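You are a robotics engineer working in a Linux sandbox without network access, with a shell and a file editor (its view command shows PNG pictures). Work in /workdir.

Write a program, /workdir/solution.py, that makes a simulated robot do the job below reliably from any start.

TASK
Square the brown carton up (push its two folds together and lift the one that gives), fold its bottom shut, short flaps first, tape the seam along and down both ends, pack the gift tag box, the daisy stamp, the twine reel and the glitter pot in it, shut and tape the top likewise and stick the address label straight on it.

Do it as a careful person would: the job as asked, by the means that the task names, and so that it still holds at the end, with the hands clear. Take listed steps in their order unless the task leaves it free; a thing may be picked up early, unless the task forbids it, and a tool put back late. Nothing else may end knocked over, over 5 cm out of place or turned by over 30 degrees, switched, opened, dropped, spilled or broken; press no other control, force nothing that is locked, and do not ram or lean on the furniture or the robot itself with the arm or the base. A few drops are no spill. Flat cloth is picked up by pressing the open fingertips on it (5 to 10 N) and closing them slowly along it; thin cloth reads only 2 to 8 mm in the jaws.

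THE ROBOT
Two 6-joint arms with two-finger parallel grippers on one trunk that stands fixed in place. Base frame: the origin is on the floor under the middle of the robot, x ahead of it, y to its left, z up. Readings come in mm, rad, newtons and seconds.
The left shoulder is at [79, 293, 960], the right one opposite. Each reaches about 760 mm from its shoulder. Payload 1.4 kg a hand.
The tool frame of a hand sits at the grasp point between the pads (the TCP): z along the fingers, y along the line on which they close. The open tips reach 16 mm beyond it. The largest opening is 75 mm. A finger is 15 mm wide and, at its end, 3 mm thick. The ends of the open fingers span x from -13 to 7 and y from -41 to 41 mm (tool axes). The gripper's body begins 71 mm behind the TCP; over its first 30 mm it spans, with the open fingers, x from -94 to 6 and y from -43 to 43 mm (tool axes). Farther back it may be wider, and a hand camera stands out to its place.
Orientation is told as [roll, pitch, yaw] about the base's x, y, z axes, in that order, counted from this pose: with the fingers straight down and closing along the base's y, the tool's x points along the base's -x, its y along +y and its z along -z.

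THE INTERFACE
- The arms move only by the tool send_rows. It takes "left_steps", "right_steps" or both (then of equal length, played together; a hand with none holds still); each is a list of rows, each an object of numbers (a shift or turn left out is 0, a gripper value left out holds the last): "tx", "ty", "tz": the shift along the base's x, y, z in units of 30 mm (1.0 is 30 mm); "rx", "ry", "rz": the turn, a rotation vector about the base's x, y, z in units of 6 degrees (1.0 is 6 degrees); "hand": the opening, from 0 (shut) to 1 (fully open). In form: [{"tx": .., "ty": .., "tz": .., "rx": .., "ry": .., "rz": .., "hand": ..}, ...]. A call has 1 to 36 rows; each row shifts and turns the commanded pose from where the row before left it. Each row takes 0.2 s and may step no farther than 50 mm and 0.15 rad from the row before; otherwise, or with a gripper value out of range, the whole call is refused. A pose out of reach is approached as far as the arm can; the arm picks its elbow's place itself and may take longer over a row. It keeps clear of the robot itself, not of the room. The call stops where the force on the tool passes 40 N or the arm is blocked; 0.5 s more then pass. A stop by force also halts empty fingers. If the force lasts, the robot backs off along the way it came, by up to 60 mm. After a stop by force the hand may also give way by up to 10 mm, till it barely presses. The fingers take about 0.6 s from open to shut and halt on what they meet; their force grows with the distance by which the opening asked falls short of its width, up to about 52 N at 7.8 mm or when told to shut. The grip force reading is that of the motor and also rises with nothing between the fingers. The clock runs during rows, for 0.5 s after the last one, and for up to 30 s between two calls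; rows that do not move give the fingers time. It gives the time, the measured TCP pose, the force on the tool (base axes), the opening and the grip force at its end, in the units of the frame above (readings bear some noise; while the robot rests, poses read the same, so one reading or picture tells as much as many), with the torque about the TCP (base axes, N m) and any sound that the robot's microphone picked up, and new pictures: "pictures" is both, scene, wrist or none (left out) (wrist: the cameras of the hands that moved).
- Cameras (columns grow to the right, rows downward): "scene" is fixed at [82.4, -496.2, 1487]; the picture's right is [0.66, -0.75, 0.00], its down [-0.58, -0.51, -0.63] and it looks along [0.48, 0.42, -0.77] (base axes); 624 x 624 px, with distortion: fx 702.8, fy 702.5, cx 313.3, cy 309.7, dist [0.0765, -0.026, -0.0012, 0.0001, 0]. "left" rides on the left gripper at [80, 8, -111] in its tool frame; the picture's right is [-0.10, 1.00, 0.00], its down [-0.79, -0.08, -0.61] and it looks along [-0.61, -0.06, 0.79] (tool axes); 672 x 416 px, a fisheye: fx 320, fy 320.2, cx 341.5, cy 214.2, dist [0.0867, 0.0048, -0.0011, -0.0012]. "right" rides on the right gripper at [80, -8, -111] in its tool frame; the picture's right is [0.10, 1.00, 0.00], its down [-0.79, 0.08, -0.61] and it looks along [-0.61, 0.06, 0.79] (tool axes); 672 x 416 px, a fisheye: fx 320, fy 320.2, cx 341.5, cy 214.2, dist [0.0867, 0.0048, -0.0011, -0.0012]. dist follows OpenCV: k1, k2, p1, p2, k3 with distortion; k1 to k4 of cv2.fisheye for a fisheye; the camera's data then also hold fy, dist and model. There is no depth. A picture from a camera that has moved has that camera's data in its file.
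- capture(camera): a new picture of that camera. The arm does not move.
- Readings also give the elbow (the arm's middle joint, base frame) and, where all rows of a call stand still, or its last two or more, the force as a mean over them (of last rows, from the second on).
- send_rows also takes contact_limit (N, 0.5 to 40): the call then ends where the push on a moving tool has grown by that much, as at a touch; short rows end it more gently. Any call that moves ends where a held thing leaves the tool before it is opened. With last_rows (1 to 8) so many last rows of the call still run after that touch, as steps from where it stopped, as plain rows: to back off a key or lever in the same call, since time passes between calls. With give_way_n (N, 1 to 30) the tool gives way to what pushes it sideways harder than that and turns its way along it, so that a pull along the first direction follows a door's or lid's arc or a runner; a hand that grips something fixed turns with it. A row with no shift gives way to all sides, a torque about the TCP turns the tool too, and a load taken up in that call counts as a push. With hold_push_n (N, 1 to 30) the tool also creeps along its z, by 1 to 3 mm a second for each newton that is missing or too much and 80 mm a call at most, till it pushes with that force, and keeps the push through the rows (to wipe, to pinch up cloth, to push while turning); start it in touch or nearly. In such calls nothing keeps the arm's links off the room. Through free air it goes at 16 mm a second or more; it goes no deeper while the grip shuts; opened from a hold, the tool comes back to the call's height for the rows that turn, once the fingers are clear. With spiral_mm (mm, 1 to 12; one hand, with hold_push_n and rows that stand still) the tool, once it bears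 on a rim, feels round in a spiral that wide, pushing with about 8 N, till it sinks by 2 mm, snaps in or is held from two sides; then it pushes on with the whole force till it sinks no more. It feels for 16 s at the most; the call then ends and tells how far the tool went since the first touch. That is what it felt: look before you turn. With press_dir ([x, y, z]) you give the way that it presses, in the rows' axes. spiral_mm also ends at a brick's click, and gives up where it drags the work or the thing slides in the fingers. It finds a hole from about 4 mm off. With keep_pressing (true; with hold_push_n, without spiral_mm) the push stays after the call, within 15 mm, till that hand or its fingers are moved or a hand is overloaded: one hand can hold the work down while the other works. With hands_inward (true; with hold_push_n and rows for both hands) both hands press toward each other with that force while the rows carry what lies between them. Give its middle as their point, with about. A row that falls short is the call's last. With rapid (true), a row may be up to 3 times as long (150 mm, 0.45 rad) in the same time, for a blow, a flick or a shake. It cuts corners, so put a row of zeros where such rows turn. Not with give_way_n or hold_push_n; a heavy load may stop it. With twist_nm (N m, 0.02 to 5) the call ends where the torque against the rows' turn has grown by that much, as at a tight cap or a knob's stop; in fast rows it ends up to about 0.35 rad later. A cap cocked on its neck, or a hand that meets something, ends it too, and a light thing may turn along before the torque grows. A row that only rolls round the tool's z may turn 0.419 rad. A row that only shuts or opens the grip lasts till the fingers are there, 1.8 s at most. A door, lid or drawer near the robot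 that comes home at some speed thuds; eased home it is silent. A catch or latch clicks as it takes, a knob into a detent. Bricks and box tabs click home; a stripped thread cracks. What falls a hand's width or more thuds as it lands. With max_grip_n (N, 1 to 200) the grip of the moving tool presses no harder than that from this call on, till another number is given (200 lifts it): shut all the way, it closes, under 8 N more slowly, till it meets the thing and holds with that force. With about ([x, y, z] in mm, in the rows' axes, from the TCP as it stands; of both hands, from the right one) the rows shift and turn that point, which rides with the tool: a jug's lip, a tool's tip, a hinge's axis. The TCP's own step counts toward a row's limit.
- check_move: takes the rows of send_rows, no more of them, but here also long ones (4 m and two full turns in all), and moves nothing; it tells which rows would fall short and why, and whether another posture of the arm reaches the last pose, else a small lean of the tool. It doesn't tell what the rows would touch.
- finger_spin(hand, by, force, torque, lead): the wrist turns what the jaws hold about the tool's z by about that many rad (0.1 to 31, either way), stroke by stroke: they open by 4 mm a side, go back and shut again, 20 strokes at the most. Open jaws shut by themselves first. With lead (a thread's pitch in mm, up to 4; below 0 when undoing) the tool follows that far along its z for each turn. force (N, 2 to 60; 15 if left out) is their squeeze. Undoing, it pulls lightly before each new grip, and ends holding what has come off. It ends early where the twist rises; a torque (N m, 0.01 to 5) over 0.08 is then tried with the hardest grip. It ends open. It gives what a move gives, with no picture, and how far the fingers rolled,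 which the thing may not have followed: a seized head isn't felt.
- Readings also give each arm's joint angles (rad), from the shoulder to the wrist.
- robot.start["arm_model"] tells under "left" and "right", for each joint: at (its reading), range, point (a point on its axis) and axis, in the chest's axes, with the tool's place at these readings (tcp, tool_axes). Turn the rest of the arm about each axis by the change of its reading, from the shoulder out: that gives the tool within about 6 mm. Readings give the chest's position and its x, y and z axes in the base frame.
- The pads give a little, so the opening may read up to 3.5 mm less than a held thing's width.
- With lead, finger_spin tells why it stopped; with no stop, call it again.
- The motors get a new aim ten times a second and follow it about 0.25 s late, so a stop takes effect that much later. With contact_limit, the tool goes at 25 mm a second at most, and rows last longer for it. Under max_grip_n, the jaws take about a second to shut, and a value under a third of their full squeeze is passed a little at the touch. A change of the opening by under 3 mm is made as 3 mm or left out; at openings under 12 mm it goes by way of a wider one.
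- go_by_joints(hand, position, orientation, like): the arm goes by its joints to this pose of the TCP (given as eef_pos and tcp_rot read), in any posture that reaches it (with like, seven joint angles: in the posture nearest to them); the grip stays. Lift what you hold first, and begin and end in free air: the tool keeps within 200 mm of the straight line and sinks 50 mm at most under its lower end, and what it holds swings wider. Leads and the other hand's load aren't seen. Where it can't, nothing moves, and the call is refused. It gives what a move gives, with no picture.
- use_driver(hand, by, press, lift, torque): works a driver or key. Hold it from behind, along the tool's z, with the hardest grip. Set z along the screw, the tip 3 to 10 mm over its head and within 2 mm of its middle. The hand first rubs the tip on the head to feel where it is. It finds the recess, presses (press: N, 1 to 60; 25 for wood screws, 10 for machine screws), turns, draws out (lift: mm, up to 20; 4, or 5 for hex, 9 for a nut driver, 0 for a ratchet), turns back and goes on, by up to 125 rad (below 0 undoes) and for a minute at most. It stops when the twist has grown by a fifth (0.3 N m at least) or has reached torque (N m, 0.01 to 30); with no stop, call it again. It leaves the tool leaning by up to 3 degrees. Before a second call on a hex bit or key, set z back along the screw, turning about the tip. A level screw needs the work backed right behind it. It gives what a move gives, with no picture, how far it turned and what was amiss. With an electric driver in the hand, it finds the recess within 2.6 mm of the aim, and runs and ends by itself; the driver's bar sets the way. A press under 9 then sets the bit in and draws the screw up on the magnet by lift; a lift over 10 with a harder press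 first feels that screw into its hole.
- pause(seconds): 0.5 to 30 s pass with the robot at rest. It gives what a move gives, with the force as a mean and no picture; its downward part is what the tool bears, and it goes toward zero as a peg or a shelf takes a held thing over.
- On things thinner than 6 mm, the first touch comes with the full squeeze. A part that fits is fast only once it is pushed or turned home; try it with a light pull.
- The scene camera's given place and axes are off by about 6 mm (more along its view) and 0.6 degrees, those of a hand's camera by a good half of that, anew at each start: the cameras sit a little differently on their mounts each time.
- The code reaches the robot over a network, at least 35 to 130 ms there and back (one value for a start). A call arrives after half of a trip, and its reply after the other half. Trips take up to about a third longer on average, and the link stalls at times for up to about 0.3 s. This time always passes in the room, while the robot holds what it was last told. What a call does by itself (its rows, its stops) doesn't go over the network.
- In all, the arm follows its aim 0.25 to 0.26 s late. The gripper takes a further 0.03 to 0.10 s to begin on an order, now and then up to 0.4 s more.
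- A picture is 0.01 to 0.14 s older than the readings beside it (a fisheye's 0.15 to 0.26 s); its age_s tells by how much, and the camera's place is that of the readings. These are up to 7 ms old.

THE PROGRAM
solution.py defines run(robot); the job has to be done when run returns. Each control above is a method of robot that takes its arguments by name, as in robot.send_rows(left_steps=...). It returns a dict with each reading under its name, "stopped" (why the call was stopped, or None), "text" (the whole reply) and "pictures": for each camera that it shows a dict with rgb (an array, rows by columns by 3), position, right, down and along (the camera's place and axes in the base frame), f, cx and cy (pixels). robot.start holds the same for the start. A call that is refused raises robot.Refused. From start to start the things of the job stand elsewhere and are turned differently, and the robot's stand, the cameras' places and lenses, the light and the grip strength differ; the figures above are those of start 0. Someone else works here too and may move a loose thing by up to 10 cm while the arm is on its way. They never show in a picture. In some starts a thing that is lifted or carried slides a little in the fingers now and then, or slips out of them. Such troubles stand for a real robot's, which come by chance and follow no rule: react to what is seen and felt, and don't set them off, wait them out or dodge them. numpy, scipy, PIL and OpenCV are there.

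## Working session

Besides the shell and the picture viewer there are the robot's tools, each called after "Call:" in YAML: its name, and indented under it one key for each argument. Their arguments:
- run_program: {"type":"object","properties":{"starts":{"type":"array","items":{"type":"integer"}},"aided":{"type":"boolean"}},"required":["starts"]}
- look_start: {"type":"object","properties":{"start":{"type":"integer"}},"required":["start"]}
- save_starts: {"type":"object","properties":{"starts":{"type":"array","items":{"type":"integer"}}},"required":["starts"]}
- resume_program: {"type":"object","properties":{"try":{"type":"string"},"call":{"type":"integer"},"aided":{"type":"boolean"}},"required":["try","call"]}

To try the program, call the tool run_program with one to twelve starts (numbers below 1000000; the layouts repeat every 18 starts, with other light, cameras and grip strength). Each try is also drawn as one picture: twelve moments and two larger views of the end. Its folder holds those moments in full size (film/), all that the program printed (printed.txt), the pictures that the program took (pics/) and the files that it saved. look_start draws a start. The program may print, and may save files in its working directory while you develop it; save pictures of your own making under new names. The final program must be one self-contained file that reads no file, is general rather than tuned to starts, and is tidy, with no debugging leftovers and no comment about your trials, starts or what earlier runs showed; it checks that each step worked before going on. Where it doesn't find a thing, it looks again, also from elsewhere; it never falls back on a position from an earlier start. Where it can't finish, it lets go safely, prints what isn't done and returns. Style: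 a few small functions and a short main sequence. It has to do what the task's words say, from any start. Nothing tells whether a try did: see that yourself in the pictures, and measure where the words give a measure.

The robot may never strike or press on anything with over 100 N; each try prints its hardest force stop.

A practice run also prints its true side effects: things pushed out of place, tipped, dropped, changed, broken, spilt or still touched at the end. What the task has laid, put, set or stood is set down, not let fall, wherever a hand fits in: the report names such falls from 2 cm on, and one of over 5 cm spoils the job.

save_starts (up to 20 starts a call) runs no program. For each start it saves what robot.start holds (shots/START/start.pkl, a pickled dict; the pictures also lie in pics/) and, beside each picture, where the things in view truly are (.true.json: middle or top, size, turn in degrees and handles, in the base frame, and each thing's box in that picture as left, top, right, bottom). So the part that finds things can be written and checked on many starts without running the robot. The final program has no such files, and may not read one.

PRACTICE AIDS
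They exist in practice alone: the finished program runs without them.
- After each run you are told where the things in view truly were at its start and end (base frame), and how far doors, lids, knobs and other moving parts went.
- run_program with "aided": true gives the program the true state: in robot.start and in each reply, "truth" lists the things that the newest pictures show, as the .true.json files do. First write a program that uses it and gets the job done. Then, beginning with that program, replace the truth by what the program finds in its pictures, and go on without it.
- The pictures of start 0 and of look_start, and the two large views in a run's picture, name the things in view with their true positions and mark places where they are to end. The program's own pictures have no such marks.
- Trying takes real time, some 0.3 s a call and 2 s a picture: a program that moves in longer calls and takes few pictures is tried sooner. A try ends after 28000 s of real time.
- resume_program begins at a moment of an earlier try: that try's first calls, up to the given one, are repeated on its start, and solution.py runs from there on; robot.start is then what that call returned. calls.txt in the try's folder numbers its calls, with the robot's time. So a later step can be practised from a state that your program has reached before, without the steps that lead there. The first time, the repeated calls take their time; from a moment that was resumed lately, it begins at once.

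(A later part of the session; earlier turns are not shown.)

```bash
cd /workdir && cat src/f_c_fold.py
```

```text
# ---------------------------------------------------------------- working the carton

def drag_flat(rig, goal):
    """Presses open fingertips on the flat carton and draws it to a place."""
    carton = rig.carton
    yaws, leans = vec(*itertools.product(range(0, 360, 15), range(0, 51, 10))).T
    fronts = slide(underside(carton), goal, (0, 0, 0.25, 0.5, 0.75, 1))
    paths = fronts @ touch(vec([0, -75, 60], *[[0, -75, 7]] * 5), Z, (turn(Z, yaws) @ turn(Y, leans) @ DOWN)[:, None])[0]
    arm, plan = rig.either({arm: best(arm, paths, rig.fixtures(), 1, leans / 10 + weakness(arm, paths[:, 1], 12)) for arm in rig.arms})
    rig.grip({arm: 1})
    approach(rig, {arm: plan})
    rig.move({arm: plan[1]}, speed=10)
    pull = 3 * unit((plan[-1] - plan[1])[:3, 3] + 0.1 * Z)
    rig.work({arm: [(T, share * pull - 10 * Z) for T, share in zip(plan[1:], (0, 1, 1, 1, 1))]}, most=5)
    reached = arm.now() if rig.robot else arm.goal
    rig.go({arm: [(reached, -10 * Z), reached, pose(50 * Z) @ reached]}, speed=15)
    carton.T = lying(goal, carton.shear).T
    rig.rest(arm)


def plan_opening(rig, angles):
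    """The ways of a hand at each fold as the carton opens by these angles, and the places of the wall that stays on the mat."""
    (left, right), front = rig.arms, underside(rig.carton)
    widest = np.maximum.accumulate(angles)
    late, ups = np.interp(widest, (55, 97), (0, 1)), np.interp(widest[3:], (35, 62), (0, 26))
    fronts = front @ pose(-60 * late[:, None] * Y)
    folds = (fronts @ pose((0, -105, BOARD), turn(X, -angles)) @ pose(-153.5 * Y))[:, :3, 3]
    # Where the fold juts out over the table's edge, the fingers push it with their roots: so the wrist gives less.
    deep = 50 * (apply(inv(rig.mat), folds[0])[0] < TABLE_EDGE - 20)
    right.point = TIP - deep * Z
    tips = folds - np.r_[16, 14, np.full(11, 8), 20, 35][:, None] * front[:3, 1] + np.r_[45, np.interp(angles[1:], (2, 60), (-6, -10))][:, None] * Z
    leans, yaws, more, overs = vec(*itertools.product(range(-20, 61, 5), range(-30, 31, 10), (0, 15), (10, 18))).T[..., None]
    paths = tip_at(tips, front[:3, :3] @ turn(Y, -leans - more * late) @ turn(X, -overs) @ facing(-Z, Y) @ turn(Z, yaws)) @ pose(deep * (1 - late)[:, None] * Z)
    costs = (np.abs(leans) + np.abs(yaws) + more)[:, 0] / 5 + 2 * weakness(right, paths[:, 4], 25, front[:3, 1])
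    plans = {right: rig.choose(right, paths, [], 0, costs)}
    stops = vec([0, 118, 55], [0, 113, 4], [0, 106, 3], *[[0, 106 - up / slope, up] for up, slope in zip(ups, np.tan(np.radians(widest[3:])))])
    leans, unders, yaws = vec(*itertools.product(range(5, 51, 5), range(15, 41, 5), range(-45, 46, 15))).T[..., None]
    paths = tip_at((fronts @ pose(stops))[:, :3, 3], front[:3, :3] @ turn(X, -18 * late) @ turn(Y, -leans) @ turn(X, -unders) @ facing(-Z, -X) @ turn(Z, yaws))
    costs = (np.abs(leans - 15) + 2 * np.abs(unders - 30) + np.abs(yaws))[:, 0] / 5 + 2 * weakness(left, paths[:, 4], 22, front[:3, 1])
    plans[left] = rig.choose(left, paths, lying(fronts, angles - 90).blocks(), 0, costs)
    return plans, fronts


def open_up(rig):
    """Pushes the two folds of the flat carton together and raises the one that gives."""
    flat = rig.carton.shear < -80
    angles = np.maximum(vec(2, 2, 2, 3, 5, 12, 24, 35, 48, 62, 78, 97, 70, 45, 25), 0 if flat else rig.carton.shear + 90)
    (left, right), (plans, fronts) = rig.arms, plan_opening(rig, angles)
    inward = fronts[0, :3, 1]
    most = min(arm.strength(arm.joints(plans[arm][4])[0], inward) + 4 * (arm is left) for arm in rig.arms)
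    note("strength", *[arm.strength(arm.joints(plans[arm][4])[0], inward).round() for arm in rig.arms])
    rig.adopt(right, 0, (most - 18.5) / 2, None)
    pushes = np.minimum(vec(0, 0, 4, 14, 25, 25, 21, 12, 6, 3, 2, 2, 0, 0, 0), most if flat else 8)[:, None]
    presses = np.r_[0, 0, 0, 4, 7, 7, 7, 7, np.zeros(7)][:, None]
    forces = {right: pushes * (fronts[0, :3, :3] @ turn(X, -angles / 3) @ Y), left: -(0.9 * pushes + 1) * inward - presses * Z}

    def advance(steps, speed):
        rig.go({arm: list(zip(plans[arm][steps], forces[arm][steps])) for arm in rig.arms}, speed)
        brief(rig, "open", left.force, right.force, "%.1f" % np.linalg.norm(apply(left.now(), TIP) - apply(right.now(), right.point)))
        return np.linalg.norm(apply(left.now(), TIP) - apply(right.now(), right.point))

    rig.grip({left: 0, right: 0})
    approach(rig, plans, None)
    rig.move({arm: plans[arm][1] for arm in rig.arms}, speed=15, within=1.5)
    advance([2, 2, 2, 3], 4)
    for _ in range(6):
        opened = advance([4] * 15, 4) - advance([5] * 8 + [6], 4) > 4 or not flat
        if opened:
            break
    for steps, speed in (([7, 8], 4), ([9, 10, 11], 6), ([12, 13, 14], 15)) if opened else (([4, 3, 2, 1], 6),):
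        advance(steps, speed)
    rig.move({arm: pose(40 * Z - 25 * arm.sign * inward) @ arm.goal for arm in rig.arms})
    right.unload()
    rig.expect(opened, "the carton's folds did not give")
    rig.carton = lying(fronts[-1], OPENED)


def stand_up(rig, goal):
    """Takes the lying carton by its upper flap, draws its far lower edge to the goal while raising it, and rolls it upright over that edge."""
    carton = rig.carton
    edge = pose((inv(carton.T) @ carton.flap("long", -1, end=-1) @ pose(FLAP * Z * (carton.folds["long", -1, -1] < 45)))[:3, 3])
    tilts, lifts = vec(0, 0, 0, 12, 25, 38, 50, 61, 72, 72, 81, 90, 90, 90), vec(0, 0, 0, 0, 0, 3, 7, 10, 12, 6, 3, 0, 0, 0)
    start = carton.T @ edge @ pose(R=turn(Y, 90))
    end = goal @ pose(R=turn(Z, 180 * (goal[:3, 1] @ start[:3, 1] < 0))) @ edge
    stages = carton.moved(pose(lifts[:, None] * Z) @ slide(start, end, np.minimum(tilts / 72, 1)) @ pose(R=turn(Y, tilts - 90)) @ inv(edge))
    paths, costs = [], []
    for first, last, along, yaw, roll in itertools.product((-15, -25, -35, -45), (-4, 4, 12), (-60, -40, -20, 0), range(-50, 51, 10), (0, 180)):
        flaps = stages.flap("long", 1, np.interp(tilts, (0, 72, 90), (first, -6, last)))
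        flaps[:3] = pose(vec([-45, 0, 8], [-10, 0, -0.5 * abs(first)], [0, 0, 0]) @ start[:3, :3].T) @ flaps[:3]
        flaps[-1] = flaps[-1] @ pose((0, 0, 55))
        heights = 35 + max(-first - 25, 0) * (tilts > 0)
        paths.append(flaps @ pose(along * X + heights[:, None] * Z, turn(Y, yaw) @ turn(X, 180) @ turn(Z, roll)))
        costs.append(abs(first) / 5 + (last + abs(along) / 2 + abs(yaw) / 2) / 12)
    blocks, openings = rig.fixtures(*stages.blocks(but=[("long", 1, 1)])), np.r_[0.8, 0.8, np.zeros(10), 0.6, 0.6]
    arm, plan = rig.either({arm: best(arm, np.array(paths), blocks, openings, np.array(costs)) for arm in rig.arms})
    rig.rest(rig.other(arm))
    pinch(rig, {arm: plan}, 0.8, 3)
    rig.former, carton.T = carton.moved(), goal
    rig.go({arm: plan[3:9]}, speed=12)
    brief(rig, "raised", arm.lag()[0])
    rig.go({arm: [(T, -press * Z) for T, press in zip(plan[9:-1], (0, 1, 3, 4))]}, speed=10)
    brief(rig, "stood", arm.lag()[0])
    release(rig, {arm: plan[-1]}, 0.6)


def pinches(rig, arm, stages, kind, side):
    """A plan to take an upright flap from above, to keep hold of it through the carton's stages, and to let go."""
    paths, costs = [], []
    middle = 0 if kind == "short" else side * arm.sign * 55
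    bends = (0, -7, -14) if np.any(np.greater(stages.shear, 20)) else (0,)
    for bend, height, along, yaw, roll in itertools.product(bends, (52, 62), (-30, -15, 0, 15, 30), range(-60, 61, 10), (0, 180)):
        grips = stages.flap(kind, side, bend * np.clip(stages.shear / 40, 0, 1)) @ pose((middle + along, 0, height), turn(Y, yaw) @ turn(X, 180) @ turn(Z, roll))
        grips[[0, -1]] = lifted(grips[[0, -1]])
        paths.append(grips)
        costs.append((abs(along) + abs(yaw) / 2 - 2 * bend + height) / 12)
    openings = np.r_[0.5, 0.5, np.zeros(len(grips) - 4), 0.5, 0.5]
    return best(arm, np.array(paths), rig.fixtures(*stages.blocks(but=[(kind, side, 1)])), openings, np.array(costs))


def pinch(rig, plans, opening=0.5, steps=2):
    """Takes hold of flaps as the first poses of each hand's plan tell."""
    rig.grip({arm: opening for arm in plans})
    approach(rig, plans)
    rig.go({arm: plan[1:steps] for arm, plan in plans.items()}, speed=10)
    rig.grip({arm: 0 for arm in plans}, rows=5)
    note("pinched", [arm.width for arm in plans])
    rig.expect(all(1 < arm.width < 8 for arm in plans), "the fingers missed the flap")
    for arm in plans:
        arm.taken_at = arm.goal


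def release(rig, goals, opening=0.5):
    """Ends all pushing, opens the hands and takes them to these poses."""
    rig.go({arm: [arm.goal] for arm in goals})
    for arm in goals:
        arm.unload()
    rig.grip({arm: opening for arm in goals})
    rig.move(goals, speed=15, within=6)


def square(rig, spot, over=57):
    """Takes both short flaps, bends the carton past square so that it stays square, and sets it on the spot."""
    carton = rig.carton
    shears = np.r_[[carton.shear] * 2, np.linspace(carton.shear, over, 7), over / 2, 0, 0, 0]
    places = slide(carton.T @ pose(R=turn(Z, carton.shear / 2)), spot, np.r_[0, 0, 0, 0.4, 0.8, np.ones(8)]) @ pose(R=turn(Z, -shears / 2))
    places[:, 2, 3] += np.r_[0, 0, np.full(9, 10), -3, -3]
    plans = {arm: rig.adopt(arm, *pinches(rig, arm, carton.moved(places, shears), "short", -arm.sign)) for arm in rig.arms}
    pinch(rig, plans)
    rig.go({arm: plan[2:9] for arm, plan in plans.items()}, speed=12)
    rig.go({arm: plan[9:-1] for arm, plan in plans.items()}, speed=12)
    carton.T, carton.shear = spot, 0.0
    release(rig, {arm: plan[-1] for arm, plan in plans.items()})


def hold(rig, arms, flaps, spot):
    """The one of these hands that does it best pinches one of these flaps. Returns it, and its way to draw the carton to the spot."""
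    stages = rig.carton.moved(slide(rig.carton.T, spot, (0, 0, 0.25, 0.5, 0.75, 1, 1)))
    arm, plan = rig.either({arm: max([pinches(rig, arm, stages, *flap) for flap in flaps], key=lambda plan: plan[0]) for arm in arms})
    rig.rest(rig.other(arm))
    pinch(rig, {arm: plan})
    return arm, plan


def shift(rig, spot):
    """Draws the carton to a spot by one of its upright flaps, in two goes if it has to turn far."""
    for goal in slide(rig.carton.T, spot, [1] if within(rig.carton.T, spot, 999, 60) else [0.3, 1]):
        if not within(rig.carton.T, goal, 12, 4):
            arm, plan = hold(rig, rig.arms, [flap for flap in PANELS if rig.carton.folds[(*flap, 1)] < 20], goal)
            rig.go({arm: plan[2:-1]}, speed=12)
            rig.work({arm: [(plan[-2], np.zeros(3))]}, most=2)
            rig.carton.T = goal
            release(rig, {arm: plan[-1]})
            locate(rig)


def sweep(rig, arm, kind, side, angles, things, radius=58):
    """The best way for shut fingers to come to a flap, to sweep it through these angles and to draw back."""
    frames, options = rig.carton.flap(kind, side, angles), []
    stages = rig.carton.moved()
    stages.folds[kind, side, 1] = angles + 2
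    for along in (0, -20, 20) if kind == "short" else (0,):
        points = (frames @ pose(vec([along, 20, radius + 15], *[[along, 2, radius]] * (len(angles) - 2), [along, 22, radius])))[:, :3, 3]
        poses, slopes = touch(points, frames[:, :3, 1], DOWNWARD[:, None])
        rises = -DOWNWARD[..., 2] @ frames[:, :3, 2].T
        poses[..., :3, 3] += (np.maximum(-slopes, 0) * (FLAP - radius) / np.maximum(rises, 0.3))[..., None] * frames[:, :3, 1]
        costs = abs(along) / 100 + 12 * np.maximum(np.interp(angles, (40, 80), (0.25, 0.1)) - slopes, 0)
        options.append(smoothest(arm, poses, rig.fixtures(*stages.blocks(), *things), 0, costs))
        if options[-1][1] > 2:
            break
    return rig.adopt(arm, *max(options, key=lambda option: option[0]))


def bend(rig, kind, side):
    """Pinches a flap, bends it part of the way down and lets its crease set."""
    carton, first = rig.carton, rig.carton.folds[kind, side, 1]
    angles, folded = vec(first, first, 20, 40, 56, 32, 32), carton.moved()
    folded.folds[kind, side, 1] = angles
    places = list(itertools.product(range(-60, 61, 30) if kind == "long" else range(-40, 41, 20), range(-50, 51, 10)))
    places += [(end * 92, end * yaw) for end in (1, -1) for yaw in range(0, 91, 10) if kind == "long"]
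    grips = np.array([pose((along, 0, 61), turn(Y, yaw) @ turn(X, 180) @ turn(Z, roll)) for along, yaw in places for roll in (0, 180)])
    paths = carton.flap(kind, side, angles) @ grips[:, None] @ pose(-np.r_[45, np.zeros(5), 45][:, None] * Z)
    blocks = rig.fixtures(*folded.blocks(but=[(kind, side, 1)]))
    costs = np.abs(grips[:, 0, 3]) / 10 * (kind == "short")
    arm, plan = rig.either({arm: best(arm, paths, blocks, np.r_[0.45, 0.45, 0, 0, 0, 0.35, 0.35], costs) for arm in rig.arms})
    rig.rest(rig.other(arm))
    pinch(rig, {arm: plan}, 0.45)
    arm.point = apply(inv(plan[1]) @ carton.flap(kind, side), (0, 0, 0))
    rig.go({arm: [(T, -6 * Z) for T in plan[1:5]]}, speed=12)
    rig.wait(6)
    snap(rig, "bent")
    rig.go({arm: [(plan[5], -4 * Z)]}, speed=12)
    carton.folds[kind, side, 1] = 32
    release(rig, {arm: plan[-1]}, 0.35)


def fold_short(rig, side):
    """Sweeps a short flap down into the carton and lets its crease set, while the other hand holds the carton."""
    carton, arm, other = rig.carton, rig.arms[side < 0], rig.arms[side > 0]
    _, holding = hold(rig, [other], [("short", -side)] if carton.folds["short", -side, 1] < 20 else [("long", 1), ("long", -1)], carton.T)
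    first = carton.folds["short", side, 1]
    angles = np.r_[first, np.linspace(first, 150, 10 - int(first // 15)), 112, 90]
    plan = sweep(rig, arm, "short", side, angles, arm_blocks(other))
    rig.grip({arm: 0})
    rig.travel(arm, plan[0], within=2)
    pushes = -carton.flap("short", side, angles)[:, :3, 1] * np.interp(angles - first, (0, 15 + first, 90), (0, 3.5, 4.5))[:, None]
    backing = 2 * carton.wall("short", side)[:3, 1] * (first < 20) - pushes * (1, 1, 0) - 13 * Z
    rig.work({arm: list(zip(plan, pushes))[1:-2], other: [(other.goal, push) for push in backing[1:-2]]}, within=7, helper=other)
    rig.wait(5)
    snap(rig, "folded")
    rig.go({arm: plan[-2:], other: [other.goal] * 2}, speed=12)
    carton.folds["short", side, 1] = 88
    rig.rest(arm)
    release(rig, {other: holding[-1]})


def press_long(rig):
    """Presses both long flaps down together, a hand on each, so that the carton stays where it is, and lets their creases set."""
    carton, paths = rig.carton, {}
    rig.grip({arm: 0 for arm in rig.arms})
    for arm in rig.arms:
        first = carton.folds["long", -arm.sign, 1]
        angles = np.r_[first - 4, np.linspace(first - 2, 90, 5), 70, 52]
        plan = sweep(rig, arm, "long", -arm.sign, angles, [block(carton.T, (0, -400, TOP + 15), (400 * arm.sign, 400, 600))])
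        approach(rig, {arm: plan})
        paths[arm] = list(zip(plan, -carton.flap("long", -arm.sign, angles)[:, :3, 1] * (0.6, 0.6, 1) * vec(0, 0, 3, 6, 8, 10, 0, 0)[:, None]))
    rig.work({arm: path[1:-2] for arm, path in paths.items()}, most=3)
    rig.wait(6)
    snap(rig, "pressed")
    rig.go({arm: path[-2:] for arm, path in paths.items()}, speed=12)
    carton.folds["long", 1, 1] = carton.folds["long", -1, 1] = 52
    rig.rest(*rig.arms)


def press_top(rig, arm, places, press, things):
    """Presses shut fingertips on the taped top, at one of the places (x, y, cost) where they are clear of these things."""
    axes = ORIENTATIONS[touch(Z, Z, ORIENTATIONS)[1] > 0.3]
    points = places[:, None, None] * (1, 1, 0) + (TOP + vec(35, 0))[:, None] * Z
    paths = touch(apply(rig.carton.T, points), Z, axes[:, None])[0].reshape(-1, 2, 4, 4)
    plan = rig.choose(arm, paths, things + rig.carton.blocks(), 0, np.repeat(places[:, 2], len(axes)) + weakness(arm, paths[:, -1], press))
    rig.grip({arm: 0})
    rig.travel(arm, plan[0], within=2)
    rig.go({arm: [plan[1], (plan[1], -press * Z)]}, speed=10)


def lift_off(rig, arm):
    rig.go({arm: [arm.goal, pose(45 * Z) @ arm.goal]}, speed=15)
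    rig.rest(arm)


def tip_over(rig, spot):
    """Takes the carton between two fingertips and tips it on to its right side. The right hand lets it down and slips out."""
    (left, right), carton = rig.arms, rig.carton
    tilts = vec(0, 0, 0, 0, 10, 20, 30, 40, 50, 60, 70, 76, 82, 87, 90, 90)
    levels = slide(carton.T, spot, np.minimum(tilts / 60, 1))
    frames = levels @ pose(R=turn(Y, -tilts))
    frames[:, 2, 3] = TABLE + (HALF[2] + FLAP) * np.cos(np.radians(tilts)) + HALF[0] * np.sin(np.radians(tilts))
    stages, normals = carton.moved(frames), frames[:, :3, 0]
    outs, squeezes = HALF[0] + np.r_[30, 6, np.zeros(13), 30], np.r_[0, 0, 0, np.full(7, 6), 5, 4, 4, 4, 4, 0]
    points = frames[:, :3, 3] + 18 * frames[:, :3, 2]
    tips = points - (outs + 3)[:, None] * normals
    tips[-5:] = (frames[-5:] @ pose((-HALF[0], 0, TOP)))[:, :3, 3] + vec(32, 30, 12, -15, -40)[:, None] * spot[:3, 0]
    tips[-5:, 2] = TABLE + vec(24, 7, 6, 6, 15)
    paths, costs = [], []
    for first, least, yaw, side in itertools.product((10, 20, 30), (8, 13, 18), range(-50, 51, 10), (1, -1)):
        dips = np.interp(tilts, (20, 60, 70, 76, 82), (first, least, least, 22, 32))
        paths.append(tip_at(tips, levels[:, :3, :3] @ turn(Z, yaw) @ turn(Y, dips) @ facing(X, side * Y)))
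        costs.append(abs(yaw) / 15 + first / 20 + least / 2)
    plans = {right: rig.choose(right, np.array(paths), carton.moved(np.concatenate([frames[:9], pose(999 * Z) @ frames[9:]])).blocks(), 0, np.array(costs))}
    poses, slopes = touch(points + outs[:, None] * normals, normals, DOWNWARD[:, None])
    plans[left] = rig.adopt(left, *smoothest(left, poses, rig.fixtures(*stages.blocks()), 0, 10 * np.maximum(0.2 - slopes, 0), 3))
    rig.grip({left: 0, right: 0})
    approach(rig, plans)
    rig.move({arm: plan[1] for arm, plan in plans.items()}, speed=12, within=2)
    forces = {left: -squeezes[:, None] * normals, right: (squeezes * np.interp(tilts, (70, 82), (1, 0)))[:, None] * normals}
    rig.former, carton.T = carton.moved(), frames[-1] @ pose(R=turn(X, 180))
    carton.folds = {(kind, side, -end): angle for (kind, side, end), angle in carton.folds.items()}
    for k in range(2, len(tilts)):
        rig.go({arm: [(plan[k], forces[arm][k])] for arm, plan in plans.items()}, speed=10)
        brief(rig, tilts[k], *[arm.lag()[0] for arm in rig.arms])
    rig.rest(right, left)
```

```bash
cd /workdir && cat src/g_gun.py src/h_pack.py src/i_label.py
```

```text
# ---------------------------------------------------------------- the tape gun

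ROLLER, ROLL = vec(142, -48, 0), vec(37, 12, 0)
GUN = vec(*[[x, -16, 0, 19] for x in range(-140, -20, 25)], *[[37 + 28 * np.cos(a), 12 + 28 * np.sin(a), 0, 32] for a in np.arange(7) * 0.9],
          [100, 0, 0, 27], [120, -30, 14, 14], [120, -30, -14, 14], [142, -48, 14, 13], [142, -48, -14, 13])


def gun_grip(at, lean, slant=0):
    """The hand's pose on the handle, in the gun's frame: leaning toward the roll, with the camera behind."""
    return pose((at, -16, -6 + lean / 5.5), turn(Z, slant) @ facing(turn(Y, -lean) @ -Z, -X))


WORK_GRIP = gun_grip(-42, 0) @ pose(R=turn(Z, 180))


def gun_on_seam(y, z, degrees):
    """The gun's pose in the carton's frame, with its roller at y, z and its nose pointing at an angle from the seam."""
    nose = turn(X, degrees) @ Y
    R = np.column_stack([nose, np.cross(nose, X), -X])
    return pose(vec(0, y, z) - R @ ROLLER, R)


def hold_gun(arm, grip):
    """Tells the arm that it holds the gun by this grip."""
    arm.load, arm.grip, arm.taken_at = "gun", grip, arm.goal
    arm.held = np.column_stack([apply(inv(grip), GUN[:, :3]), GUN[:, 3]])
    arm.weight, arm.weight_at, arm.point = 4.0, apply(inv(grip), (25, 0, 0)), apply(inv(grip), ROLLER)


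def gun_room(rig, guns):
    """How far the gun in these poses stays from other things, and its weight from the table's edge."""
    bodies = (guns[..., None, :, :] @ pose(GUN[:, :3]))[..., :3, 3]
    gaps = distances(bodies, rig.fixtures(*rig.carton.blocks(), but=("table", "gun"))) - GUN[:, 3]
    return np.minimum(gaps.min(-1), apply(inv(rig.mat), bodies)[..., 5:, 0].min(-1) - TABLE_EDGE - 5)


def gun_berths(rig):
    """Places for the lying gun from which the hand can take it for work, and what each costs."""
    grid = itertools.product(range(-245, 101, 15), range(-420, -59, 20), range(-135, 136, 15))
    places = rig.mat @ flat_pose(*vec(*grid).T, 29) @ pose(-WORK_GRIP[:3, 3] * (1, 1, 0))
    places = places[rig.right.margin(places @ WORK_GRIP) > 0.05]
    places = places[gun_room(rig, places) > 12]
    marks = rate(rig.right, pose(vec(0, 60)[:, None] * Z) @ (places @ WORK_GRIP)[:, None], rig.fixtures(*rig.carton.blocks(), but=["gun"]), 0.8)
    inward = (inv(rig.mat) @ places[:, None] @ pose(GUN[:, :3]))[..., 1, 3].max(1) + MAT[1] + 30
    costs = np.array([gap(rig.places["gun"], place) @ (0.04, 0.04) for place in places]) + np.maximum(inward, 0) / 10 - np.minimum(marks, 4)
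    order = np.argsort(costs + 999 * (marks < 1.5))[:min(80, (marks >= 1.5).sum())]
    rig.expect(len(order), "there is no place from which the tape gun can be taken")
    return places[order], costs[order] - costs[order[0]]


def take_gun(rig, way_to):
    """Takes the gun by its handle, on a way that depends on its place. Returns that way.
    A handle that is met aslant is held lightly at first, so that the gun can swing into line."""
    arm = rig.right
    way = reach_for(rig, arm, "gun", way_to, 0.8)
    grip = inv(rig.places["gun"]) @ way[1]
    slant = np.degrees(np.arcsin(grip[0, 1]))
    rig.move({arm: way[1]}, speed=15, within=1.5)
    rig.grip({arm: 0}, rows=7, max_grip_n=6 if slant > 5 else 200)
    note("gun width", arm.width, slant)
    rig.expect(19 < arm.width < 26 + slant, "the fingers missed the tape gun's handle")
    del rig.places["gun"]
    hold_gun(arm, pose(grip[:3, 3], turn(Z, slant) @ grip[:3, :3]))
    return way


def swing_gun(rig, places, costs):
    """Takes the lying gun with the camera behind it, and slides it to the best of these places, or else to one on the way there."""
    arm, shares = rig.right, vec(0, 0, 0, 0.33, 0.67, 1, 1, 1)
    options = vec(*itertools.product((-70, -95, -120), (0, 15, 30, 45), [0]), *itertools.product([-140], (45, 55), (0, -15, -30)))
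    grips = np.array([gun_grip(at, lean, slant * (shares == 0)) for at, lean, slant in options])
    places = np.concatenate([places, rig.mat @ flat_pose(-190, vec(-250, -310, -250, -310), vec(-30, -30, -10, -10), 29)])
    costs = np.r_[costs, np.full(4, 40)]

    def way_to(start):
        guns = np.array([slide(start, place, shares) for place in places])
        paths = pose(vec(60, 0, 8, 8, 8, 8, 0, 50)[:, None] * Z) @ guns[:, None] @ grips
        tight = 5 * np.maximum(8 - gun_room(rig, guns[:, 3:6]).min(1), 0)
        return rig.choose(arm, paths.reshape(-1, 8, 4, 4), rig.carton.blocks(), 0.8, ((costs + tight)[:, None] - options @ (0.1, 0, 0.2)).ravel(), ["gun"])

    way = take_gun(rig, way_to)
    rig.go({arm: way[2:4]}, speed=10)
    rig.go({arm: way[4:-1]}, speed=10, max_grip_n=200)
    rig.move({arm: way[-2]}, speed=6, within=8)
    set_free(rig, arm, 0.8)
    rig.rest(arm)
    seek(rig, "gun")


def plan_work_grip(rig, place):
    return best(rig.right, pose(vec([60, 0])[..., None] * Z) @ place @ WORK_GRIP, rig.fixtures(*rig.carton.blocks(), but=["gun"]), 0.8)


def lift_gun(rig):
    take_gun(rig, lambda place: rig.adopt(rig.right, *plan_work_grip(rig, place)))
    rig.move({rig.right: pose(30 * Z) @ rig.right.goal}, speed=10)


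def back_wall(rig):
    """Sets the left hand's open fingertips against the left end."""
    arm, carton = rig.left, rig.carton
    leans, yaws, sides = vec(*itertools.product(range(35, 96, 5), (0, -8, 8), (1, -1))).T
    axes = carton.T[:3, :3] @ turn(X, -leans) @ turn(Y, yaws) @ turn(Z, 90 - 90 * sides) @ facing(-Z, Y)
    paths = touch(apply(carton.T, [(0, HALF[1] + out, TOP - 22) for out in (25, 1)]), carton.T[:3, 1], axes[:, None])[0]
    plan = rig.choose(arm, paths, carton.blocks() + arm_blocks(rig.right), 1, np.abs(leans - 80) / 4 + np.abs(yaws) / 2)
    rig.grip({arm: 1})
    approach(rig, {arm: plan}, 3)
    rig.move({arm: plan[1]}, speed=10, within=2)


def hold_seam(rig):
    """Closes both long flaps with the left hand's fingers, drawing them together toward the seam."""
    arm, carton = rig.left, rig.carton
    lean, y = vec(*itertools.product(range(10, 61, 5), (50, 75))).T
    axes = carton.T[:3, :3] @ turn(X, -lean) @ facing(-Z, Y)
    paths = touch(apply(carton.T, y[:, None, None] * Y + (TOP + vec(72, 35, 15, 0))[:, None] * Z), Z, axes[:, None])[0]
    shut = carton.moved()
    shut.folds.update({(kind, side, 1): 90 for kind, side in PANELS})
    plan = rig.choose(arm, paths, shut.blocks() + arm_blocks(rig.right), 1, weakness(arm, paths[:, -1], 14) + y / 25)
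    rig.travel(arm, plan[0], within=2)
    for T, press, opening in zip([*plan[1:], plan[-1]], (2, 5, 7, 11), (1, 0.7, 0.4, 0.3)):
        arm.opening = opening
        rig.work({arm: [(T, -press * Z)]}, most=3)
    carton.folds = shut.folds


def steady(rig, stops, press):
    """Presses the left hand's fingertips on the taped top, clear of the gun's further way."""
    guns = rig.carton.T @ np.array([gun_on_seam(*stop[:3]) for stop in stops[::2]])
    things = [part for T in guns for part in blocks_of("gun", T) + arm_blocks(rig.right, T @ WORK_GRIP, 0.3)]
    press_top(rig, rig.left, vec(*[(x, y, x / 9) for x in (0, 20, 40, 60) for y in (-60, -30, 0, 30, 60)]), press, things)


def roll(rig, stops, backing=0.0, press=0.0, speed=6):
    """Takes the roller through stops (y, z, the nose's angle, push along y, push along z). The left hand may back the carton and press on it."""
    (left, right), carton = rig.arms, rig.carton
    pushes = vec(*[(0, *stop[3:]) for stop in stops]) @ carton.T[:3, :3].T
    paths = {right: list(zip(rig.choose(right, carton.T @ np.array([[gun_on_seam(*stop[:3]) for stop in stops]]) @ WORK_GRIP, [], 0.3), pushes))}
    if backing:
        paths[left] = [(left.goal, -backing * push * (1, 1, 0) - press * Z) for push in pushes]
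    rig.work(paths, speed, within=4, most=3, helper=left)
    gunlog(rig)


def tape(rig):
    """Runs the gun up the right end, along the seam and down the left end, and cuts the tape there."""
    (left, right), carton = rig.arms, rig.carton
    end, top, low = HALF[1] + 12, TOP + 11, TOP - 48
    rig.travel(right, carton.T @ gun_on_seam(-end - 45, low, 268) @ WORK_GRIP, speed=25)
    back_wall(rig)
    rig.move({right: carton.T @ gun_on_seam(-end - 10, low, 268) @ WORK_GRIP}, speed=10, within=2)
    roll(rig, [(-end, low, 268, 0, 0), (-end, low, 268, 7, 0), (-end, TOP - 16, 264, 7, 0), (-end, TOP - 14, 264, 0, 0)], 1)
    snap(rig, "wall")
    rig.move({left: pose(25 * carton.T[:3, 1]) @ left.goal}, speed=15)
    glance(rig)
    hold_seam(rig)
    roll(rig, [(-end - 2, TOP + 5, 260, 0, 0), (-end + 8, top + 3, 258, 0, 0), (-98, top, 256, 0, -3), (-95, top, 256, 0, -11)])
    snap(rig, "corner")
    lift_off(rig, left)
    roll(rig, [(y, top, 243 - y / 8, 0.5, -11) for y in (-55, -10, 35, 80)], speed=10)
    snap(rig, "along")
    glance(rig)
    stops = [(80, top, 233, 0, -11), (96, top, 230, 0.5, -9), (104, top, 229, 0.5, -2), (end + 3, top - 3, 228, 0.5, 0), (end + 4, TOP - 14, 226, 0, -0.5),
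             (end, TOP - 16, 225, -6, 0), (end, low, 224, -6, -0.5), (end, low, 240, -5, 0), (end, low, 255, -3, 0), (end + 30, low + 10, 255, 0, 0)]
    steady(rig, stops, 25)
    roll(rig, stops[1:5])
    roll(rig, stops[5:7], 0.5, 25)
    snap(rig, "down")
    rig.sounds = ""
    roll(rig, stops[7:9], 0.5, 25)
    note("sounds", rig.sounds)
    roll(rig, stops[9:], 0.5, 25)
    snap(rig, "cut")
    lift_off(rig, left)


# ---------------------------------------------------------------- the goods

# Name: width, height, whether it is round, and its place on the carton's floor.
GOODS = {"gift tag box": (45, 28, False, (41, 26)), "daisy stamp": (36, 25, False, (-17, 34)),
         "twine reel": (44, 34, True, (-16, -35)), "glitter pot": (40, 34, True, (40, -37))}
PAD, FLOOR = vec(-3, 0, 7), -45.5


def item_grip(name, lean):
    """The hand's pose on a thing, in the thing's frame, leaning so that the camera rises."""
    R = turn(Y, lean) @ DOWN
    return pose((GOODS[name][1] - 8) * Z - R @ PAD, R)


def wide_open(name):
    return (GOODS[name][0] + 24) / 75


def plan_stowing(rig, arm, name):
    """How to lean the hand on a thing, and its way down into the carton, which is hardly longer than the hand."""
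    carton, (width, _, _, (x, y)) = rig.carton, GOODS[name]
    options = vec(*itertools.product(range(5, 31, 5), (90, -90), (-10, -5, 0, 5, 10), range(-12, 21, 4), (3, 7)))
    lean, side, yaw, tilt, drop = options.T[..., None]
    shares, heights = vec(0, 0.4, 1, 1, 1), vec(160, 110, 70, 35, 0) + drop + width / 2 * np.abs(np.sin(np.radians(tilt)))
    places = pose(vec(0, y, FLOOR) + x * shares[:, None] * X + heights[..., None] * Z, turn(Y, -tilt * shares - 8 * (1 - shares)) @ turn(Z, side + yaw))
    paths = carton.T @ places @ item_grip(name, lean)
    inside = [part for other, T in rig.packed.items() for part in blocks_of(other, carton.T @ T)]
    marks = rate(arm, paths, rig.fixtures(*carton.blocks(), *inside), (width + 4) / 75, touching=False)
    k = np.argmax(np.where(marks > 0, marks - drop[:, 0] / 12, marks - 9))
    note("stow", name, options[k])
    return lean[k, 0], rig.adopt(arm, 0, marks[k] + 1, paths[k])


def grips_on(name, place, lean):
    """All ways down to a grip on a thing that stands in this place."""
    grips = place @ pose(R=turn(Z, np.arange(0, 360, 15 if GOODS[name][2] else 180))) @ item_grip(name, np.reshape(lean, (-1, 1)))
    return pose(vec(50, 0)[:, None] * Z) @ grips.reshape(-1, 1, 4, 4)


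def plan_pick(rig, arm, name, place, lean):
    return best(arm, grips_on(name, place, lean), rig.fixtures(*rig.carton.blocks(), but=[name]), wide_open(name))


def pick(rig, arm, name, lean):
    way = reach_for(rig, arm, name, lambda place: rig.adopt(arm, *plan_pick(rig, arm, name, place, lean)), wide_open(name))
    rig.move({arm: way[1]}, speed=12, within=1.5)
    rig.grip({arm: 0}, rows=7, max_grip_n=20)
    note("width", name, arm.width)
    rig.expect(abs(arm.width + 1 - GOODS[name][0]) < 4, f"the fingers missed the {name}")
    arm.load, arm.grip, arm.taken_at, arm.held = name, inv(rig.places.pop(name)) @ way[1], way[1], vec([*PAD[:2], 14, 30])
    rig.move({arm: way[0]}, speed=12)


def carry(rig, arm, way):
    """Takes the thing in a hand to the start of a way, and down it."""
    rig.travel(arm, way[0], speed=30, within=2)
    for T in way[1:]:
        rig.move({arm: T}, speed=10, within=2)
    rig.expect(abs(arm.width + 1 - GOODS[arm.load][0]) < 4, f"the {arm.load} has slipped")


def pass_on(rig, arm, name, lean):
    """The other hand sets a thing down on the mat where this one can take it with this lean."""
    giver, leans = rig.other(arm), vec(-30, -15, 0, 15)
    room = rig.fixtures(*rig.carton.blocks(), but=[name])
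    spots = np.array([rig.mat @ flat_pose(x, y, yaw, 0) for x in range(-165, 61, 25) for y in range(-10, 191, 25) for yaw in range(0, 360, 30)])
    spots = spots[distances(spots[:, :3, 3] + 15 * Z, rig.fixtures(*rig.carton.blocks(), but=[name, "table"])) > 55]
    takes = rate(arm, np.array([grips_on(name, spot, lean)[0] for spot in spots]), room, wide_open(name))
    takes = takes.reshape(-1, 2, 6).max(1).repeat(2, 0).ravel()
    lays = pose(vec(50, 2)[:, None] * Z) @ (spots @ item_grip(name, leans[:, None]))[:, :, None]
    firsts = vec(*[plan_pick(rig, giver, name, rig.places[name], each)[1] for each in leans])
    marks = np.minimum(np.minimum(rate(giver, lays.reshape(-1, 2, 4, 4), room, wide_open(name)).reshape(len(leans), -1), takes), firsts[:, None])
    i, j = np.unravel_index(marks.argmax(), marks.shape)
    way = rig.adopt(giver, 0, marks[i, j], lays[i, j])
    rig.rest(arm)
    pick(rig, giver, name, leans[i])
    carry(rig, giver, way)
    set_free(rig, giver, wide_open(name))


def pack(rig, arm, name):
    lean, way = plan_stowing(rig, arm, name)
    if plan_pick(rig, arm, name, rig.places[name], lean)[1] < 0.5:
        pass_on(rig, arm, name, lean)
    rig.rest(rig.other(arm))
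    pick(rig, arm, name, lean)
    carry(rig, arm, way)
    snap(rig, "down")
    arm.unload()
    rig.grip({arm: (GOODS[name][0] + 7) / 75}, max_grip_n=200)
    rig.packed[name] = pose((*GOODS[name][3], FLOOR), turn(Z, 90))
    rig.go({arm: way[-2::-1]}, speed=12)


# ---------------------------------------------------------------- the label

LABEL, PINCHED = vec(57, 38), 13
LABEL_PLACE = pose((31, 0, TOP), turn(Z, -90))


def label_ways(frames, tips, dips):
    """Paths of the fingertips through points of a label's frames, jaws above and below it, and what each costs."""
    options = vec(*itertools.product(dips, (0, -15, 15), (1, -1)))
    axes = np.array([turn(Y, dip) @ turn(Z, yaw) @ facing(X, side * Y) for dip, yaw, side in options])
    return frames @ tip_at(tips, axes[:, None]), options[:, 0] / 6 + np.abs(options[:, 1]) / 8


def plan_label(rig):
    """The left hand's way to peel the label off its feeder, and its way to lay it on the far half of the top, far end first."""
    arm, end = rig.left, (PINCHED - LABEL[0]) * X
    things = rig.fixtures(*rig.carton.blocks(), but=["label"])
    arc = LABEL[0] * X + turn(Y, vec(50, 50, 35, 20, 10, 3, 3)) @ (end - (LABEL[0] - 2) * X) + vec([0, 0, 20], *[[0, 0, 0]] * 5, [-45, 0, 12])
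    takes = label_ways(rig.places["feeder"], end + vec([-35, 0, 0], [0, 0, 0], [-5, 0, 35], [-15, 0, 90]), range(10, 56, 5))
    lays = label_ways(rig.carton.T @ LABEL_PLACE, arc, range(25, 66, 5))
    pairs = [[best(arm, paths[k::6], things, opening, costs[k::6]) for (paths, costs), opening in ((takes, 0.35), (lays, 0.1))] for k in range(6)]
    return [rig.adopt(arm, *plan) for plan in max(pairs, key=lambda pair: pair[0][0] + pair[1][0])]


def lay_label(rig):
    left = rig.left
    rig.grip({left: 0.35})
    for _ in range(3):
        place = rig.places["label"] = rig.places["feeder"]
        take, lay = plan_label(rig)
        rig.travel(left, take[0], within=1.5)
        if not find(rig, "feeder") or within(place, rig.places["feeder"], 5, 4):
            break
    snap(rig, "label", left)
    rig.move({left: take[1]}, speed=8, within=1.5)
    rig.grip({left: 0}, rows=6)
    note("label width", left.width)
    del rig.places["label"]
    rig.go({left: take[2:]}, speed=6)
    left.held = vec([0, 0, 50, 40], [0, 0, 90, 45])
    rig.travel(left, lay[0], speed=25, within=2)
    left.unload()
    snap(rig, "over")
    rig.go({left: lay[1:-1]}, speed=6)
    press_top(rig, rig.right, vec([LABEL_PLACE[0, 3], -10, 0]), 8, arm_blocks(left))
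    rig.grip({left: 0.12})
    rig.move({left: lay[-1]}, speed=5)
    for arm in rig.arms:
        lift_off(rig, arm)


def smooth_down(rig, place):
    """Presses the fingertips on the label all over, place by place."""
    spots = vec(*[(x * (1 if y else -1), y, 0) for y in (-26, 0, 26) for x in np.linspace(48, -48, 7)])
    axes = ORIENTATIONS[touch(Z, Z, ORIENTATIONS)[1] > 0.3]
    paths = touch(apply(place, spots), Z, axes[:, None])[0]
    arm, plan = rig.either({arm: best(arm, paths, rig.around(arm), 0, 8 * axes[:, 2, 2]) for arm in rig.arms})
    rig.grip({arm: 0})
    rig.travel(arm, pose(12 * Z) @ plan[0], within=2)
    rig.go({arm: [goal for T in plan for goal in (pose(9 * Z) @ T, pose(9 * Z) @ T, T, *[(T, -9 * Z)] * 3, T, pose(9 * Z) @ T)]}, speed=20)
    lift_off(rig, arm)
```

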